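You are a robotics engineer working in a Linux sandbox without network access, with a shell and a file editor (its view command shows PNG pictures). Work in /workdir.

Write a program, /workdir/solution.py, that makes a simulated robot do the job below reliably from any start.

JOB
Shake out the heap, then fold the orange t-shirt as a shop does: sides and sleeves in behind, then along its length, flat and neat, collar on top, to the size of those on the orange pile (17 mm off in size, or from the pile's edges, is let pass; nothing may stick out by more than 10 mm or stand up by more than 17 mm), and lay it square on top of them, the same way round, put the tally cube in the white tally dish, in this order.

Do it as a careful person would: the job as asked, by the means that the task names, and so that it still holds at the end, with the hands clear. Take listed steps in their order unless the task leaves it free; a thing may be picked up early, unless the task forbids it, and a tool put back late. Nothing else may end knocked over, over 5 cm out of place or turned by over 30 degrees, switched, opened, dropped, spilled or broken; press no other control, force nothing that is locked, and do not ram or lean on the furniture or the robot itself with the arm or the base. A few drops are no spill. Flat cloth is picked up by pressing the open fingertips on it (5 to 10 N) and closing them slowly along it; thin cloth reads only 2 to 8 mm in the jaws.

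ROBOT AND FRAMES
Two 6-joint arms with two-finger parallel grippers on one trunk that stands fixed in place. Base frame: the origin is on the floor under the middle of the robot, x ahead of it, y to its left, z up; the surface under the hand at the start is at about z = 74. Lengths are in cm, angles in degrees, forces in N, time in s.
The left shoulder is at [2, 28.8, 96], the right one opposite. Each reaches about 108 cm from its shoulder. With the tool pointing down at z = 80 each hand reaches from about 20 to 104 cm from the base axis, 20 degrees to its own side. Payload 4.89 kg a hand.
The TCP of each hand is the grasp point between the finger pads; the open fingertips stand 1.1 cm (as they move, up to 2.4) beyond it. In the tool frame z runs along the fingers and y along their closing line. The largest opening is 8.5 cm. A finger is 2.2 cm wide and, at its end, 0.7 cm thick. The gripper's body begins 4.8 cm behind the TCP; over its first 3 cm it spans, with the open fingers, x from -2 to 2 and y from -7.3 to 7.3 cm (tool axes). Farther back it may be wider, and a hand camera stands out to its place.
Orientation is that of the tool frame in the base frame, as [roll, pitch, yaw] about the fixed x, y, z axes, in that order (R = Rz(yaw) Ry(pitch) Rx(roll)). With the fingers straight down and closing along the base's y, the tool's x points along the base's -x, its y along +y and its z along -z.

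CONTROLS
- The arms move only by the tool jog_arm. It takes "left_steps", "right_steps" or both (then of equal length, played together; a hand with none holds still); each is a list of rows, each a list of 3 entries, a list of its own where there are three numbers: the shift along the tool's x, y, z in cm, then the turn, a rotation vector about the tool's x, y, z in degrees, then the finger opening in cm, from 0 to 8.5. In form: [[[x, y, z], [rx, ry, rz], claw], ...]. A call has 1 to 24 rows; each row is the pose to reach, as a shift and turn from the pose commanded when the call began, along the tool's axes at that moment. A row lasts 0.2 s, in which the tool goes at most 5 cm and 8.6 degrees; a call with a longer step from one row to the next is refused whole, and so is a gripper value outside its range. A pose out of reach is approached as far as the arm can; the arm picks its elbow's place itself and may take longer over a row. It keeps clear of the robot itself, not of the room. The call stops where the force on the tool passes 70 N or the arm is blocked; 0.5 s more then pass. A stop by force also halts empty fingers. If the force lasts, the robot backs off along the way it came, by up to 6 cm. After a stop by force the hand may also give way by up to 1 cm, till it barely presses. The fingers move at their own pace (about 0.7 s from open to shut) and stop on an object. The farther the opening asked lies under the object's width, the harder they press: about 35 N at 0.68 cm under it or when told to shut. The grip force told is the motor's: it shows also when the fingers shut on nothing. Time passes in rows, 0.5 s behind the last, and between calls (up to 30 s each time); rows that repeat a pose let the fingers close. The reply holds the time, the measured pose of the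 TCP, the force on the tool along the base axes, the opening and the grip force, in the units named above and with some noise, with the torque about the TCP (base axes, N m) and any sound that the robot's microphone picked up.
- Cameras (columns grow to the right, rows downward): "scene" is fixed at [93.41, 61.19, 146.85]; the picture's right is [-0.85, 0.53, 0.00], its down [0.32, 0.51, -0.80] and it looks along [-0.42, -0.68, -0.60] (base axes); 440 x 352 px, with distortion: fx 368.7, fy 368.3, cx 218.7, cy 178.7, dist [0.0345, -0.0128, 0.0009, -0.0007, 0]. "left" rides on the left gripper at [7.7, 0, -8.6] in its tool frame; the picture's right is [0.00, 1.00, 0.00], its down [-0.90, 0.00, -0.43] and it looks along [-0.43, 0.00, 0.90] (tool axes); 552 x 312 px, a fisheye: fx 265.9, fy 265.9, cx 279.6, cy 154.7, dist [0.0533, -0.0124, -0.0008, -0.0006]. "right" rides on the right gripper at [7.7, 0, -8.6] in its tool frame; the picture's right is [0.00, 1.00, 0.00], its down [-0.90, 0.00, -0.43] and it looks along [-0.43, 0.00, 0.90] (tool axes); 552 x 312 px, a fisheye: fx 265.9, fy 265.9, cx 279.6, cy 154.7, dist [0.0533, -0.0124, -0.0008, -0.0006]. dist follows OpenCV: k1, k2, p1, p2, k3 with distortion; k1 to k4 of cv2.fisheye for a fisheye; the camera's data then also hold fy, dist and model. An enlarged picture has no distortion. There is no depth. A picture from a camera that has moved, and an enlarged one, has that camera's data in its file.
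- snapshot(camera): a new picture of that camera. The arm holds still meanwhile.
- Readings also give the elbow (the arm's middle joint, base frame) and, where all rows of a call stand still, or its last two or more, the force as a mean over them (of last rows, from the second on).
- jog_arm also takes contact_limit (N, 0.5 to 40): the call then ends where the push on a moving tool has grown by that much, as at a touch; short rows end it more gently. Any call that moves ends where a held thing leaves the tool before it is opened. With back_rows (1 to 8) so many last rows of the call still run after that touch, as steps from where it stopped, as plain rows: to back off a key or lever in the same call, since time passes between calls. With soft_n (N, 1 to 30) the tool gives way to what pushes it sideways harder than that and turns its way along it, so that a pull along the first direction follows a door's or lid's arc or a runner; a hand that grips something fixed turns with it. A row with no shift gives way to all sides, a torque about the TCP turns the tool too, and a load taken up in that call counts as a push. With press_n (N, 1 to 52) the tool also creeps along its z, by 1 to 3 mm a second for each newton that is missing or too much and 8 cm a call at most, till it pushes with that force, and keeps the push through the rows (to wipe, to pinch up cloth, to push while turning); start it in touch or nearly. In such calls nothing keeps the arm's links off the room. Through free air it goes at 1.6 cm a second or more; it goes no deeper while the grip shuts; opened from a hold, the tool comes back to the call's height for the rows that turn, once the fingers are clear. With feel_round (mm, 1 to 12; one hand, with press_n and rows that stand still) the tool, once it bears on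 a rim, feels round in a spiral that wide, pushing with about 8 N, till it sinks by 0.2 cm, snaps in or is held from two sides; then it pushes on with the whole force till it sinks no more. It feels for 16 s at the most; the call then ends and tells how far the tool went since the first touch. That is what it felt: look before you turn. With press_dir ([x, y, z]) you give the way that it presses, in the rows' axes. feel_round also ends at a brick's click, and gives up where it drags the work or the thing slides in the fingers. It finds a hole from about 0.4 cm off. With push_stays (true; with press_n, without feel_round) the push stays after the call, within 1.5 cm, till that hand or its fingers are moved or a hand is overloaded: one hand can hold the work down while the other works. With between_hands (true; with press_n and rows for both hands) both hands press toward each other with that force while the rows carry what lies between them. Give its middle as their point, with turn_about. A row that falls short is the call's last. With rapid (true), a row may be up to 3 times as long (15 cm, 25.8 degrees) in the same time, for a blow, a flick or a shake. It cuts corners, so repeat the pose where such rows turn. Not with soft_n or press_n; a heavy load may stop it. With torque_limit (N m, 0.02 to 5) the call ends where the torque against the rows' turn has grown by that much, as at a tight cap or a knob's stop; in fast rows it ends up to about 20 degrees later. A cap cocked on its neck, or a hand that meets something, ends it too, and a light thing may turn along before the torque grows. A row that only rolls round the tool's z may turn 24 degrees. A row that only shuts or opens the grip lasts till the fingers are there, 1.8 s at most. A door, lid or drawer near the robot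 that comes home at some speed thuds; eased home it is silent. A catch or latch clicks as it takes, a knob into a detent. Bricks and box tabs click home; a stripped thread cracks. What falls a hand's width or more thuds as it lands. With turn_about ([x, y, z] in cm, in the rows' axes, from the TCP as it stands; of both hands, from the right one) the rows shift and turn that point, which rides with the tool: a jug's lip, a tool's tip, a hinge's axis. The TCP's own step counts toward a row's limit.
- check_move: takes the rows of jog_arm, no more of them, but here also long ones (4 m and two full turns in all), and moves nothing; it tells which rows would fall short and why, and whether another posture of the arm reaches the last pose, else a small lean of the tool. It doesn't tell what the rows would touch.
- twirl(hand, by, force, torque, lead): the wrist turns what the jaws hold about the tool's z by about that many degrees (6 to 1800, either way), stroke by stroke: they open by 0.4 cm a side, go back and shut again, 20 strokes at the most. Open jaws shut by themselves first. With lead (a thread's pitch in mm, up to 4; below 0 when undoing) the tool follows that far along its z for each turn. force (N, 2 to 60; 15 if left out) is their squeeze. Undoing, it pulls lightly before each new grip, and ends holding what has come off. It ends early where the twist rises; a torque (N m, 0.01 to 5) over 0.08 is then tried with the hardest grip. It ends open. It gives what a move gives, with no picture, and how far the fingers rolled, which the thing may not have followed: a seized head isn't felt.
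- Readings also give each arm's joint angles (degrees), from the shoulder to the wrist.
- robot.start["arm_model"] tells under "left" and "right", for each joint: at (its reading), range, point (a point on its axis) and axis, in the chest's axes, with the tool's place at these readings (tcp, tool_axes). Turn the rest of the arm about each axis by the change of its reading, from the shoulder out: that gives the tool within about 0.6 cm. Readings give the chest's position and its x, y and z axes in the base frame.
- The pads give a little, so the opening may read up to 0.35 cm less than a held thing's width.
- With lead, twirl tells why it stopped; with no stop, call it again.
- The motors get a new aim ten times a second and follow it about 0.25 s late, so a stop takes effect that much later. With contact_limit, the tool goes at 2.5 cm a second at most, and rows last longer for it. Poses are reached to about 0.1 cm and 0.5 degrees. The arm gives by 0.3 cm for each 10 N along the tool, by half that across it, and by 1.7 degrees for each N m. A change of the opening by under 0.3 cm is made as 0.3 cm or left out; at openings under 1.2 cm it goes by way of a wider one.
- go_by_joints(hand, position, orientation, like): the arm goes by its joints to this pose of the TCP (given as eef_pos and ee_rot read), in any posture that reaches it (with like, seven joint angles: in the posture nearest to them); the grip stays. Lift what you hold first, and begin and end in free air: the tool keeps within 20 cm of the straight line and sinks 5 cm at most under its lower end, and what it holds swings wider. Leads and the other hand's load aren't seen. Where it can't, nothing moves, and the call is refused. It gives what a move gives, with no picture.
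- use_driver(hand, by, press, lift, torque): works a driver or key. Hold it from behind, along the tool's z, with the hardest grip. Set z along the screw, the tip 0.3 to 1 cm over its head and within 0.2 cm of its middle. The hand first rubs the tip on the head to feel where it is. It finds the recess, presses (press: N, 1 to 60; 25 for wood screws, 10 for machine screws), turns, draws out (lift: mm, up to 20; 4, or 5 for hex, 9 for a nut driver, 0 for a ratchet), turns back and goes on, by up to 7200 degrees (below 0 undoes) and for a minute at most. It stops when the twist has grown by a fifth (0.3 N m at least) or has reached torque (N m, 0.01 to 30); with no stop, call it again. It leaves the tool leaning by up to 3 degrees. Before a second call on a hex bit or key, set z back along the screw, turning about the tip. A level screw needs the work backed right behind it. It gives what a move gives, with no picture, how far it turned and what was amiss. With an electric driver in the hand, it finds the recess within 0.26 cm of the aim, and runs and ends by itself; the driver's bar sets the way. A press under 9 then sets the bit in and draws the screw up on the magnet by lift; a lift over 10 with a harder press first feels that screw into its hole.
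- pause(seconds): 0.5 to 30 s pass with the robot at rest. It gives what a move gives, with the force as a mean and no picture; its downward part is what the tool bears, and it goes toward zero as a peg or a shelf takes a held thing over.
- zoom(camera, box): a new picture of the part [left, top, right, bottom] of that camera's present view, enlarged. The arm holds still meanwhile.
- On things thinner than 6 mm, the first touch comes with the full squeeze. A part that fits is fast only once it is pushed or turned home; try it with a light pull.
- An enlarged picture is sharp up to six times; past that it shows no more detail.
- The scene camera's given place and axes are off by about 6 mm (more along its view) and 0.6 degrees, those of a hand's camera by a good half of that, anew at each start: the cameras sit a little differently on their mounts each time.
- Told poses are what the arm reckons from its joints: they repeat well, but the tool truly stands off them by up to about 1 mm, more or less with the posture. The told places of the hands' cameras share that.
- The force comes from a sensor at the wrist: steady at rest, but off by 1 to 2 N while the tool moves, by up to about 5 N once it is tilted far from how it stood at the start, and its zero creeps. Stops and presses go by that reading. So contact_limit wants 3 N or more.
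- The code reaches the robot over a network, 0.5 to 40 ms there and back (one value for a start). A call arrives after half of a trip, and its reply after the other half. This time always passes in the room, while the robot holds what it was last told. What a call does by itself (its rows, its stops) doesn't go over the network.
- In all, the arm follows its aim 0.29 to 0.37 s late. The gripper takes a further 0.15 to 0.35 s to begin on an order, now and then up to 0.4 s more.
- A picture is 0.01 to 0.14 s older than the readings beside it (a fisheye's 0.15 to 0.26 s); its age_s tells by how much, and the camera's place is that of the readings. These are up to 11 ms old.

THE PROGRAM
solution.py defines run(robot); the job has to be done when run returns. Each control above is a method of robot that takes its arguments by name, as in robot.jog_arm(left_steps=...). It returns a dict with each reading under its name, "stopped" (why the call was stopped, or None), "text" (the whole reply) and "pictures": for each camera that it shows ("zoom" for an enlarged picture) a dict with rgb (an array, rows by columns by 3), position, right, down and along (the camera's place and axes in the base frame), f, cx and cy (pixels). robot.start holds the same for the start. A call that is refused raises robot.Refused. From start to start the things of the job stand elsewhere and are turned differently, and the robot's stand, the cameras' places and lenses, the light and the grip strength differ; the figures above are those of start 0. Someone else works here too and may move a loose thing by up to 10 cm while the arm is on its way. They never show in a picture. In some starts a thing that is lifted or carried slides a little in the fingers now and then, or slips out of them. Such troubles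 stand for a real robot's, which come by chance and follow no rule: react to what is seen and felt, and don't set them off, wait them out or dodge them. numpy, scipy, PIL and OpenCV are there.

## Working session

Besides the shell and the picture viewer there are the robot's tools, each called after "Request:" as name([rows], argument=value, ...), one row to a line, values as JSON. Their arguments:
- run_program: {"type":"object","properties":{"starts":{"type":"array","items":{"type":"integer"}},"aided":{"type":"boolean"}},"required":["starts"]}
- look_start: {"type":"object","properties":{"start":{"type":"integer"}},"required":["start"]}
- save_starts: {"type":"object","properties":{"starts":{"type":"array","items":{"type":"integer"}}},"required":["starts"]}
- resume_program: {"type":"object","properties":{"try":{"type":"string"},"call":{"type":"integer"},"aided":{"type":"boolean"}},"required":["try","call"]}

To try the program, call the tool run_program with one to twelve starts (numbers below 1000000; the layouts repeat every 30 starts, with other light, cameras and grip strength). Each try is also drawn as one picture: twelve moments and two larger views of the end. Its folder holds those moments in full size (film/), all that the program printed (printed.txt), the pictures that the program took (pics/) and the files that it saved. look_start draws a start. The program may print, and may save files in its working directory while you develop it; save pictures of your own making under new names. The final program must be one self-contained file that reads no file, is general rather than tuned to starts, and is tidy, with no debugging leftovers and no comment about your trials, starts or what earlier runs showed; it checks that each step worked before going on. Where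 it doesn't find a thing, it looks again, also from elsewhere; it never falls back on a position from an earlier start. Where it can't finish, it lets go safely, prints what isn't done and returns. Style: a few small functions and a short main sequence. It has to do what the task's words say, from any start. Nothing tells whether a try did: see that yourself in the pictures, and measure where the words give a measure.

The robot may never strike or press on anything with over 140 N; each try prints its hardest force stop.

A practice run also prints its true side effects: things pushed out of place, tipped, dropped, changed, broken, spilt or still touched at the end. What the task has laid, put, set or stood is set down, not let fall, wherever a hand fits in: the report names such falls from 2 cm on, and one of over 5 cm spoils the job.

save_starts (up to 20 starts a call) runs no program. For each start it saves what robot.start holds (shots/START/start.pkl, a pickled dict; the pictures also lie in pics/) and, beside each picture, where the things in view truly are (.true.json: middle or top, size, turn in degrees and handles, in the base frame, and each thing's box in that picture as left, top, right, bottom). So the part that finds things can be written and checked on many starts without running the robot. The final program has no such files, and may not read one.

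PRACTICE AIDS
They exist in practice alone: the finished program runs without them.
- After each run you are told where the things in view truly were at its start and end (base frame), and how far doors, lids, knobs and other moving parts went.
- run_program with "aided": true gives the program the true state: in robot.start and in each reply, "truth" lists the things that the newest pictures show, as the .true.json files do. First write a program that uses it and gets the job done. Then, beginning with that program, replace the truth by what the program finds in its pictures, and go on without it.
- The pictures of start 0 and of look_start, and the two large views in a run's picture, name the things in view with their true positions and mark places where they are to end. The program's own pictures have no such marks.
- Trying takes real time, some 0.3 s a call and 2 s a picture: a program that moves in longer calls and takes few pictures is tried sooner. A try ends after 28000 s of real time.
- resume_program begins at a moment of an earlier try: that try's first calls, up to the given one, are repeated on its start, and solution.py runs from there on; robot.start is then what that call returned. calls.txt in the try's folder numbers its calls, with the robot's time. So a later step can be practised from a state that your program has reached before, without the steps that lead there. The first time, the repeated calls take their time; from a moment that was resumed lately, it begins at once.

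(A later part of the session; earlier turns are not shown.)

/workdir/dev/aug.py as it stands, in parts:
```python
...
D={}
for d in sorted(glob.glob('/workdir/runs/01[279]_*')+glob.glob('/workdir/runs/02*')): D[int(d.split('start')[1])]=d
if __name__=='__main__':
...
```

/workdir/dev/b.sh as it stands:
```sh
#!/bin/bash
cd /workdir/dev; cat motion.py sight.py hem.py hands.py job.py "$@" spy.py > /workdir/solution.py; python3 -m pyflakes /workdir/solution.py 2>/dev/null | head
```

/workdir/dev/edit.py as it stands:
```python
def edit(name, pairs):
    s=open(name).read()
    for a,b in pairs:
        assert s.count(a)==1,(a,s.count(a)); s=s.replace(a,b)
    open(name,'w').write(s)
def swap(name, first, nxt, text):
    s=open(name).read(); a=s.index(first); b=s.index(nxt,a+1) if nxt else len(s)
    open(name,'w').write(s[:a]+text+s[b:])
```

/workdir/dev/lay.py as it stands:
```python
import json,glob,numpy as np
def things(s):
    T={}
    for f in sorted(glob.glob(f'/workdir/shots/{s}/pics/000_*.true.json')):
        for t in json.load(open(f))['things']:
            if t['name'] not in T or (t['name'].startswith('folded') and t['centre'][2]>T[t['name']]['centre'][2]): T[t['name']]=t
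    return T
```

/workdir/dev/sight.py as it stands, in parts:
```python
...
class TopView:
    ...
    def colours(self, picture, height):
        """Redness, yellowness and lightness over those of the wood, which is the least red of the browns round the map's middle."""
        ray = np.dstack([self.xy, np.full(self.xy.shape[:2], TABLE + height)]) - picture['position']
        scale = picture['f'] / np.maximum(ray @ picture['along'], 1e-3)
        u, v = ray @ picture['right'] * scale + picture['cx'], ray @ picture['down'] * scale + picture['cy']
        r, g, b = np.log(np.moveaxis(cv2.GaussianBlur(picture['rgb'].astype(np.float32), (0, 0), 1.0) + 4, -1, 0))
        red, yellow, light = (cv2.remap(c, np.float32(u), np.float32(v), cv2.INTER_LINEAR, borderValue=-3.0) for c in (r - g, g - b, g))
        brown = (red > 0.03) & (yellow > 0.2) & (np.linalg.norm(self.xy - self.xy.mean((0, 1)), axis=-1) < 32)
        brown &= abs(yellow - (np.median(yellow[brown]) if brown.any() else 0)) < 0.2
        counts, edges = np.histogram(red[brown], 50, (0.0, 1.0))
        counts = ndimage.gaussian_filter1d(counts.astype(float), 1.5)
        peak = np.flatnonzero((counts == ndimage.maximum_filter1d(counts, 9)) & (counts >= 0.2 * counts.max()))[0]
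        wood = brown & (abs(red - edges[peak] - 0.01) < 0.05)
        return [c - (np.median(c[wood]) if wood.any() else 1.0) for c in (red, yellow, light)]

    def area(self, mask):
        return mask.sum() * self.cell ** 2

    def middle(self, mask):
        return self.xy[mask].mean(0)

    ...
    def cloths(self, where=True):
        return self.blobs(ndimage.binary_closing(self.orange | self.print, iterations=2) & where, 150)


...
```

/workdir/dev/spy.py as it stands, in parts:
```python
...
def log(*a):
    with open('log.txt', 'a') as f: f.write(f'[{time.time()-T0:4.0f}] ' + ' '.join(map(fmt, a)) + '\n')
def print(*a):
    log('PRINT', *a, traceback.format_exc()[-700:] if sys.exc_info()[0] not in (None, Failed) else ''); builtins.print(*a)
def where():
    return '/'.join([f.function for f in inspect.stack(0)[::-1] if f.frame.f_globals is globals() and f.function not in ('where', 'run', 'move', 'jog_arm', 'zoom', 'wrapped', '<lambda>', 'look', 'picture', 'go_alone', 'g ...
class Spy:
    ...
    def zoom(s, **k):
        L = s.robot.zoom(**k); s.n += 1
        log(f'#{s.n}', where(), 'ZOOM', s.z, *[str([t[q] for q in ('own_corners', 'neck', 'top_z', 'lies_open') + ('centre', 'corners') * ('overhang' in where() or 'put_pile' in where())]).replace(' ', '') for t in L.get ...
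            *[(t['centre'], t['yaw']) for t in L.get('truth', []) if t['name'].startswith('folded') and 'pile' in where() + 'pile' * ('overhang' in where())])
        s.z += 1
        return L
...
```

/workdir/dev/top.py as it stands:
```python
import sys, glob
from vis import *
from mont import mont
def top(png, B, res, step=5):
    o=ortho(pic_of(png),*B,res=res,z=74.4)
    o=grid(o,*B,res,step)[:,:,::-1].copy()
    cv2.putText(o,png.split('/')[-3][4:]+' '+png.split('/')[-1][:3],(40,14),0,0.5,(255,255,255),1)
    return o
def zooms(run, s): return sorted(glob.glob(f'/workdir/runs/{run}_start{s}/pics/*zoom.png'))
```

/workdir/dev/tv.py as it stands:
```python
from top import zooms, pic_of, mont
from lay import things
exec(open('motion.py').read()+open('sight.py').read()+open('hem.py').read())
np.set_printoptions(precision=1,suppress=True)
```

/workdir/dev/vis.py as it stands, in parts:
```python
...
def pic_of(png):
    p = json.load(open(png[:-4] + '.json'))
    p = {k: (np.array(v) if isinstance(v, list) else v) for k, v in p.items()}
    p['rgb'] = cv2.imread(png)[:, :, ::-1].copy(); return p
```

View /workdir/m.png

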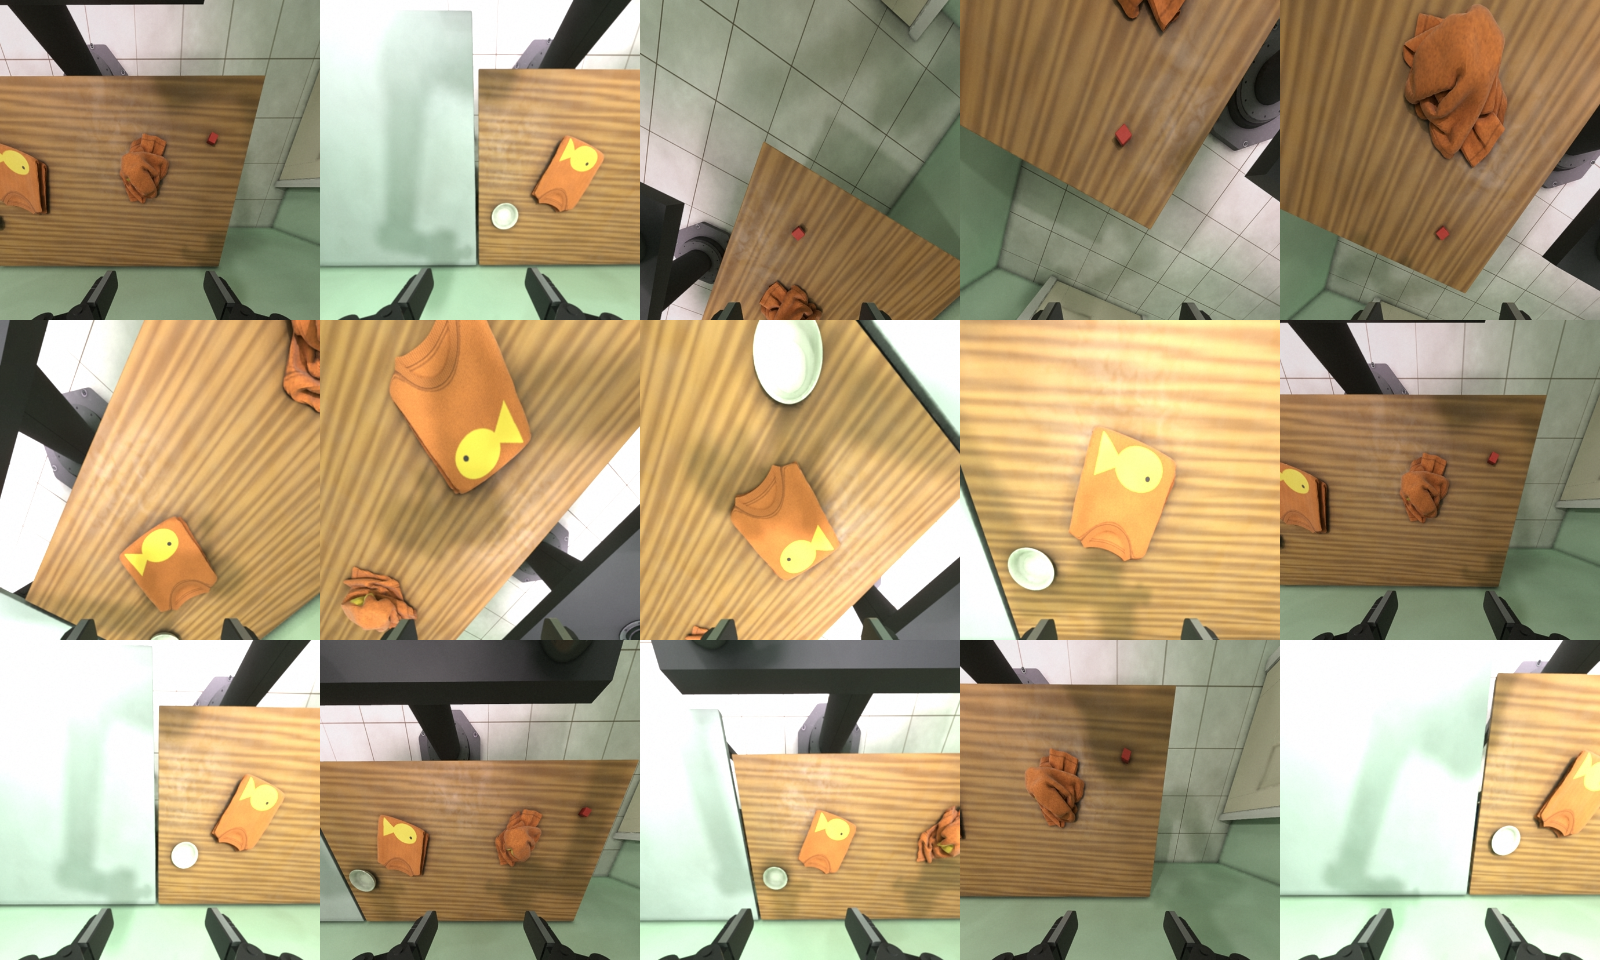

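```bash
cd /workdir/dev; for f in motion sight hem hands job; do cp $f.py ${f}_v6.py; done
cat > /tmp/e.py <<'E'
from edit import *
edit('sight.py', [("""        return [c - (np.median(c[wood]) if wood.any() else 1.0) for c in (red, yellow, light)]
""", """        red_clips, green_clips = red + light > np.log(256), light > np.log(248)
        red, yellow, light = (c - (np.median(c[wood]) if wood.any() else 1.0) for c in (red, yellow, light))
        return [np.where(red_clips & ~green_clips, np.maximum(red, 1.3 * yellow), red), yellow, np.where(green_clips, 1.0, light)]
"""),
('''which is the least red of the browns round the map's middle."""''', '''which is the least red of the browns round the map's middle.
        Where the picture is overexposed, yellowness stands in for redness."""''')])
E
PYTHONPATH=. python3 /tmp/e.py; python3 t.py
```

```text
8 shirt [0.175, 0.195, 0.212] wood [-0.13, -0.007, 0.028] print [-0.21, 0.02, 1.0] yellow shirt/wood [0.11, 0.15, 0.16] [-0.16, -0.03, 0.06] 271.91249999999997 70.065
[255. 206. 112.] [[225.0, 177.0, 114.0], [254.0, 207.0, 134.0], [255.0, 232.0, 155.0]]
1 shirt [0.208, 0.214, 0.223] wood [-0.037, -0.001, 0.028] print [-0.23, 0.36, 1.0] yellow shirt/wood [0.11, 0.14, 0.16] [-0.12, -0.01, 0.07] 297.36 58.927499999999995
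[204. 171. 120.] [[162.0, 124.0, 72.0], [212.0, 158.0, 102.0], [255.0, 254.0, 128.0]]
10 shirt [0.152, 0.181, 0.209] wood [-0.072, -0.003, 0.031] print [-0.22, 0.09, 1.0] yellow shirt/wood [0.11, 0.14, 0.15] [-0.13, -0.01, 0.07] 272.1375 64.2825
[244. 206. 145.] [[198.0, 153.0, 91.0], [251.0, 192.0, 124.0], [255.0, 255.0, 155.0]]
12 shirt [0.183, 0.21, 0.224] wood [-0.066, -0.003, 0.023] print [-0.21, 0.16, 1.0] yellow shirt/wood [0.13, 0.16, 0.17] [-0.17, -0.0, 0.07] 259.3575 61.245
[248. 202. 142.] [[187.0, 141.0, 86.0], [236.0, 194.0, 126.0], [255.0, 255.0, 255.0]]
5 shirt [0.195, 0.216, 0.223] wood [-0.031, -0.007, 0.022] print [-0.22, 0.55, 1.0] yellow shirt/wood [0.19, 0.24, 0.26] [-0.08, -0.02, 0.07] 272.655 54.54
[229. 184. 127.] [[178.0, 138.0, 85.0], [206.0, 162.0, 102.0], [230.0, 185.0, 116.0]]
```

View /workdir/m.png

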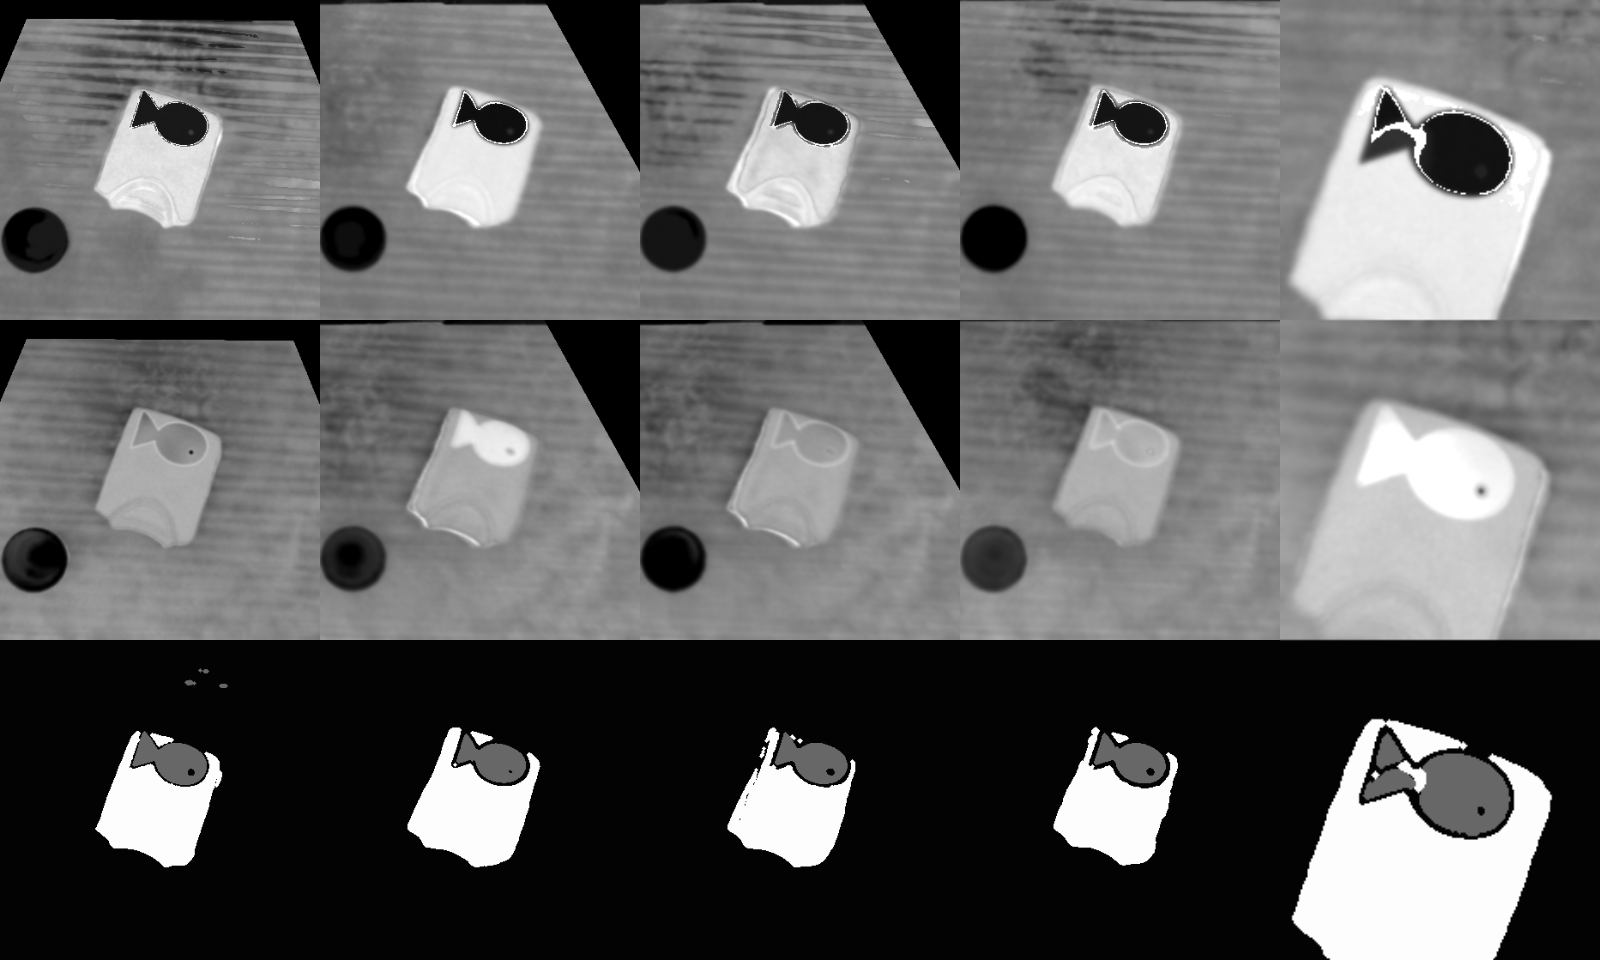

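```bash
cd /workdir/dev
cat > /tmp/e.py <<'E'
from edit import *
edit('sight.py', [("np.where(red_clips & ~green_clips, np.maximum(red, 1.3 * yellow), red)", "np.where(red_clips & (red > -0.1), np.maximum(red, 1.3 * yellow), red)")])
E
PYTHONPATH=. python3 /tmp/e.py
cat > aug2.py <<'E'
# compare close looks under changed gain, old and new code
import glob,sys,numpy as np
from top import zooms, pic_of, mont
from lay import things
def load(s):
    ns={}; exec(open('motion.py').read()+open(s).read()+open('hem.py').read(),ns); return ns
OLD,NEW=load('sight_v6.py'),load('sight.py')
from multiprocessing import Pool
def aug(p,target):
    rgb=p['rgb'].astype(float)
    if target is None: return p
    br=(rgb[...,0]>rgb[...,1]*1.1)&(rgb[...,1]>rgb[...,2]*1.2)
    g=target/np.median(rgb[...,1][br])
    q=dict(p); q['rgb']=np.clip(rgb*g,0,255).round().astype(np.uint8); return q
def foot(p,z):
    a=np.array(p['along']); o=np.array(p['position']); return o[:2]+ (a[:2]*(z-o[2])/a[2])
def one(d):
    out=[]
    for z in sorted(glob.glob(d+'/pics/*zoom.png'))[8:]:
        p=pic_of(z); c=np.array(p['position'][:2]); h=p['position'][2]-74
        if h<36: continue
        ref=OLD['TopView']([p],c,30,2.0); rm=ref.cloths()
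        if not rm: continue
        rm=np.any(rm,0); row=[]
        for t in (None,60,160,180,195,210):
            q=aug(p,t); r=[]
            for ns in (OLD,NEW):
                v=ns['TopView']([q],c,30,2.0); m=v.cloths(); m=np.any(m,0) if m else np.zeros_like(rm)
                r.append(v.area(m^rm))
            row.append(r)
        out.append(row)
    return d,np.array(out)
if __name__=='__main__':
    ds=[d for d in sorted(glob.glob('/workdir/runs/03[58]_*')) if '1337' not in d]
    with Pool(2) as P:
        for d,o in P.imap(one,ds[::2]):
            print(d[-13:],len(o),' | '.join(f'{np.median(o[:,k,0]):.0f}/{o[:,k,0].max():.0f} {np.median(o[:,k,1]):.0f}/{o[:,k,1].max():.0f}' for k in range(6)),flush=True)
E
time python3 aug2.py
```

```text
035_start1291 13 0/0 0/0 | 2/4 2/4 | 24/265 11/26 | 401/1291 25/604 | 414/1291 35/1291 | 487/1291 94/1291
035_start1294 13 0/0 0/0 | 2/3 2/3 | 1/248 1/7 | 103/515 10/101 | 152/816 16/262 | 241/971 25/296
035_start1298 17 0/0 0/0 | 1/3 1/3 | 29/367 7/28 | 330/1167 26/304 | 432/1324 64/737 | 508/1324 229/1129
035_start1303 16 0/0 0/0 | 1/2 1/2 | 79/759 10/292 | 463/1266 26/555 | 463/1314 83/701 | 463/1479 244/939
035_start1310 13 0/0 0/0 | 1/2 1/2 | 11/233 5/12 | 365/600 24/85 | 411/697 41/262 | 508/762 94/290
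035_start1317 13 0/0 0/0 | 1/2 1/2 | 139/358 9/28 | 468/1315 24/181 | 468/1315 46/1315 | 516/1315 222/1315
038_start1298 14 0/0 0/0 | 1/2 1/2 | 54/486 7/30 | 381/1203 22/445 | 436/1229 53/680 | 450/1373 135/813
038_start1328 14 0/0 0/0 | 1/2 1/2 | 10/25 3/9 | 271/894 17/43 | 393/1311 29/477 | 437/1311 64/774
038_start1332 13 0/0 0/0 | 1/2 1/2 | 25/369 5/32 | 298/1134 25/235 | 390/1306 42/636 | 427/1306 106/1306
038_start1334 10 0/0 0/0 | 2/2 2/2 | 48/199 7/22 | 361/1102 29/101 | 400/1372 41/456 | 424/1372 176/882
038_start1341 10 0/0 0/0 | 1/2 1/2 | 23/303 5/20 | 389/1109 21/228 | 433/1284 38/1093 | 433/1284 80/1284
038_start1388 14 0/0 0/0 | 1/1 1/1 | 168/720 14/56 | 412/1281 42/576 | 449/1281 103/669 | 488/1361 254/1198
real	1m26.203s
user	2m26.490s
sys	0m17.245s
```

```bash
cd /workdir/dev
cat > aug3.py <<'E'
exec(open('aug2.py').read().split("def one")[0])
import cv2
ims=[]
t=float(sys.argv[1])
for d in sys.argv[2:]:
    res=[]
    for z in sorted(glob.glob(f'/workdir/runs/{d}/pics/*zoom.png'))[8:]:
        p=pic_of(z); c=np.array(p['position'][:2]); h=p['position'][2]-74
        if h<36: continue
        ref=OLD['TopView']([p],c,30,2.0); rm=ref.cloths()
        if not rm: continue
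        rm=np.any(rm,0); q=aug(p,t); v=NEW['TopView']([q],c,30,2.0); m=v.cloths(); m=np.any(m,0) if m else np.zeros_like(rm)
        res.append((v.area(m^rm),q,v,m,rm))
    res.sort(key=lambda r:-r[0])
    for e,q,v,m,rm in res[:2]:
        g=lambda x: cv2.resize(np.dstack([np.clip(x,0,255).astype(np.uint8)]*3),(250,250))
        ims.append(np.vstack([cv2.resize(q['rgb'][:,:,::-1],(250,250)),g(128+500*v.red),g(128+400*v.yellow),cv2.resize(np.dstack([m*255,rm*255,v.print*255]).astype(np.uint8),(250,250))]))
cv2.imwrite('/workdir/m.png',np.hstack(ims))
E
python3 aug3.py 180 035_start1291 035_start1303 038_start1388
```

```text
(no output)
```

View /workdir/m.png

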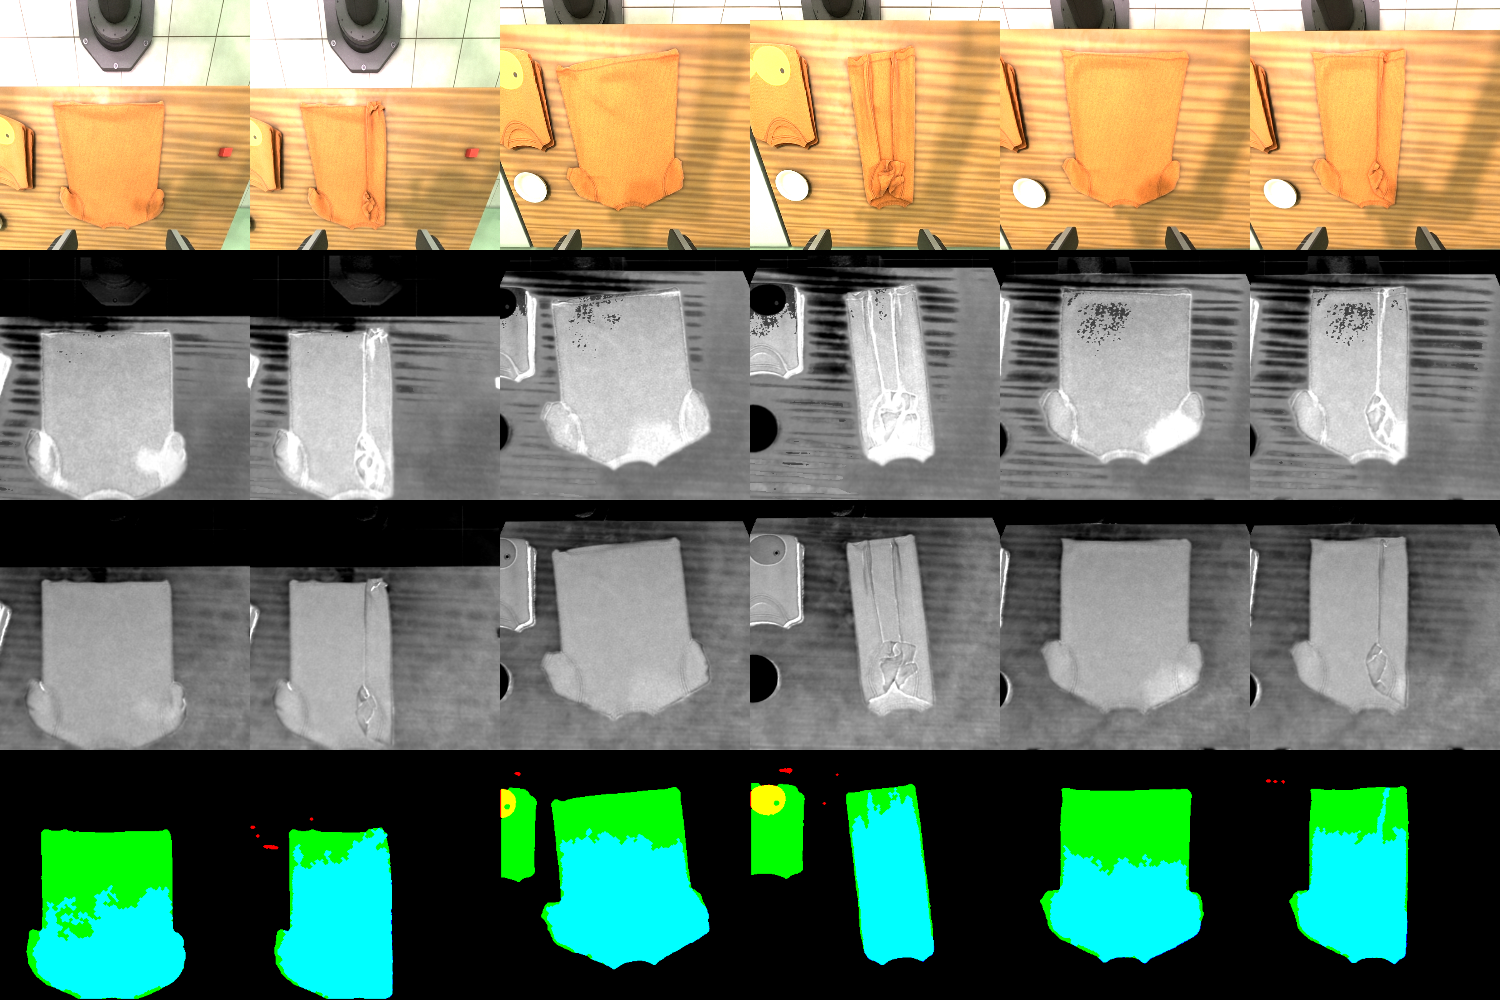

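```bash
cd /workdir/dev
cat > /tmp/e.py <<'E'
from edit import *
edit('sight.py', [("np.where(red_clips & (red > -0.1), np.maximum(red, 1.3 * yellow), red)", "np.where(red_clips & (red > -0.14), np.maximum(red, yellow + 0.065), red)")])
E
PYTHONPATH=. python3 /tmp/e.py; python3 aug2.py; python3 t.py
```

```text
035_start1291 13 0/0 0/1 | 2/4 2/4 | 24/265 7/16 | 401/1291 16/121 | 414/1291 23/1291 | 487/1291 46/1129
035_start1294 13 0/0 0/0 | 2/3 2/3 | 1/248 1/5 | 103/515 7/52 | 152/816 12/104 | 241/971 17/263
035_start1298 17 0/0 0/5 | 1/3 1/3 | 29/367 5/19 | 330/1167 18/110 | 432/1324 34/664 | 508/1324 76/473
035_start1303 16 0/0 0/0 | 1/2 1/2 | 79/759 8/35 | 463/1266 19/257 | 463/1314 55/367 | 463/1479 128/598
035_start1310 13 0/0 0/0 | 1/2 1/2 | 11/233 3/8 | 365/600 16/28 | 411/697 26/249 | 508/762 34/254
035_start1317 13 0/0 0/0 | 1/2 1/2 | 139/358 7/16 | 468/1315 16/172 | 468/1315 23/264 | 516/1315 95/1315
038_start1298 14 0/0 0/0 | 1/2 1/2 | 54/486 5/18 | 381/1203 15/77 | 436/1229 24/122 | 450/1373 48/296
038_start1328 14 0/0 0/0 | 1/2 1/2 | 10/25 3/9 | 271/894 13/24 | 393/1311 19/60 | 437/1311 28/80
038_start1332 13 0/0 0/0 | 1/2 1/2 | 25/369 4/15 | 298/1134 16/51 | 390/1306 23/185 | 427/1306 34/526
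038_start1334 10 0/0 0/0 | 2/2 2/2 | 48/199 5/13 | 361/1102 17/42 | 400/1372 20/92 | 424/1372 54/205
038_start1341 10 0/0 0/0 | 1/2 1/2 | 23/303 4/16 | 389/1109 14/43 | 433/1284 23/217 | 433/1284 36/1284
038_start1388 14 0/0 0/0 | 1/1 1/1 | 168/720 10/30 | 412/1281 23/221 | 449/1281 38/341 | 488/1361 117/1193
8 shirt [0.188, 0.214, 0.224] wood [-0.147, -0.001, 0.076] print [-0.21, 0.02, 1.0] yellow shirt/wood [0.11, 0.15, 0.16] [-0.16, -0.03, 0.06] 276.5025 70.1325
[255. 206. 112.] [[225.0, 177.0, 114.0], [254.0, 207.0, 134.0], [255.0, 232.0, 155.0]]
1 shirt [0.208, 0.214, 0.223] wood [-0.037, -0.001, 0.028] print [-0.23, 0.36, 1.0] yellow shirt/wood [0.11, 0.14, 0.16] [-0.12, -0.01, 0.07] 297.0675 64.5075
[204. 171. 120.] [[162.0, 124.0, 72.0], [212.0, 158.0, 102.0], [255.0, 254.0, 128.0]]
10 shirt [0.18, 0.203, 0.219] wood [-0.038, 0.002, 0.072] print [-0.22, 0.09, 1.0] yellow shirt/wood [0.11, 0.14, 0.15] [-0.13, -0.01, 0.07] 281.925 64.2825
[244. 206. 145.] [[198.0, 153.0, 91.0], [251.0, 192.0, 124.0], [255.0, 255.0, 155.0]]
12 shirt [0.188, 0.225, 0.235] wood [-0.058, -0.002, 0.031] print [-0.21, 0.16, 1.0] yellow shirt/wood [0.13, 0.16, 0.17] [-0.17, -0.0, 0.07] 260.09999999999997 64.35
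[248. 202. 142.] [[187.0, 141.0, 86.0], [236.0, 194.0, 126.0], [255.0, 255.0, 255.0]]
5 shirt [0.195, 0.216, 0.223] wood [-0.027, -0.005, 0.045] print [-0.22, 0.55, 1.0] yellow shirt/wood [0.19, 0.24, 0.26] [-0.08, -0.02, 0.07] 269.4375 64.125
[229. 184. 127.] [[178.0, 138.0, 85.0], [206.0, 162.0, 102.0], [230.0, 185.0, 116.0]]
```

View /workdir/m.png

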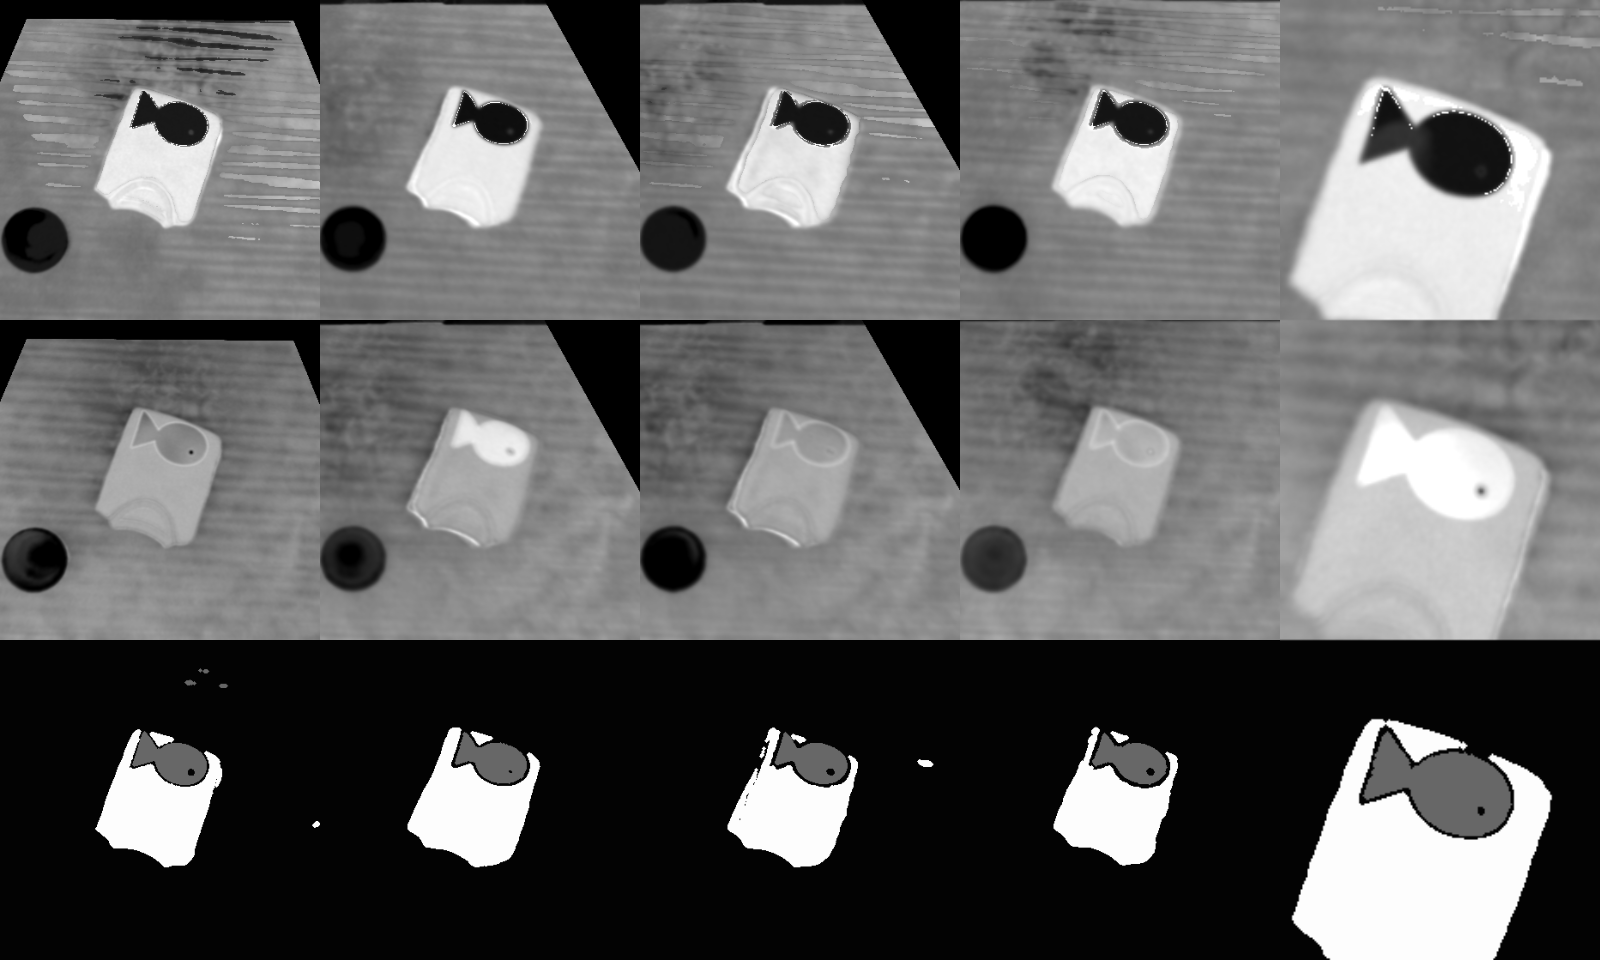

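```bash
cd /workdir/dev
sed -e 's/^G=.*/G=[(1,1,1),(1.35,1.35,1.35),(1.6,1.6,1.6),(.5,.5,.5)]/' -e "s#glob.glob('/workdir/runs/01\[279\]_\*')+glob.glob('/workdir/runs/02\*')#glob.glob('/workdir/runs/03[1358]_*')#" aug.py > aug4.py; time python3 aug4.py | cut -c1-220
```

```text
1205 (1.6, 1.6, 1.6) [] extra 84
1207 (1.6, 1.6, 1.6) [] extra 91
1208 (1.6, 1.6, 1.6) [('table', [44.0, -35.0, 107.0, 84.0])] extra 91
1213 (1.6, 1.6, 1.6) [] extra 66
1218 (1.6, 1.6, 1.6) [] extra 211
1226 (1.35, 1.35, 1.35) [] extra 69
1226 (1.6, 1.6, 1.6) [('table', [20.0, -101.0, 87.0, 13.0])] extra 142
1229 (1.6, 1.6, 1.6) [] extra 67
1264 (1.35, 1.35, 1.35) [] extra 67
1264 (1.6, 1.6, 1.6) [] extra 181
1268 (1.6, 1.6, 1.6) [('pile', None)] extra 22
1286 (1.35, 1.35, 1.35) [] extra 69
1286 (1.6, 1.6, 1.6) [] extra 62
1313 (1.6, 1.6, 1.6) [('table', [55.0, -69.0, 113.0, 50.0])] extra 72
1327 (1.6, 1.6, 1.6) [] extra 63
1334 (1.6, 1.6, 1.6) [] extra 107
1337 (1.35, 1.35, 1.35) [('pile', None)] extra 137
1337 (1.6, 1.6, 1.6) [('pile', None)] extra 0
47
real	1m3.759s
user	1m55.577s
sys	0m5.910s
```

```bash
cd /workdir/dev && cat motion.py sight.py hem.py hands.py job.py > ../solution.py && cd .. && python3 -c "import solution" && grep -n "spy\|truth\|open(" solution.py; wc solution.py; cp solution.py dev/final_v1.py
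```

```text
  959  6303 46966 solution.py
```

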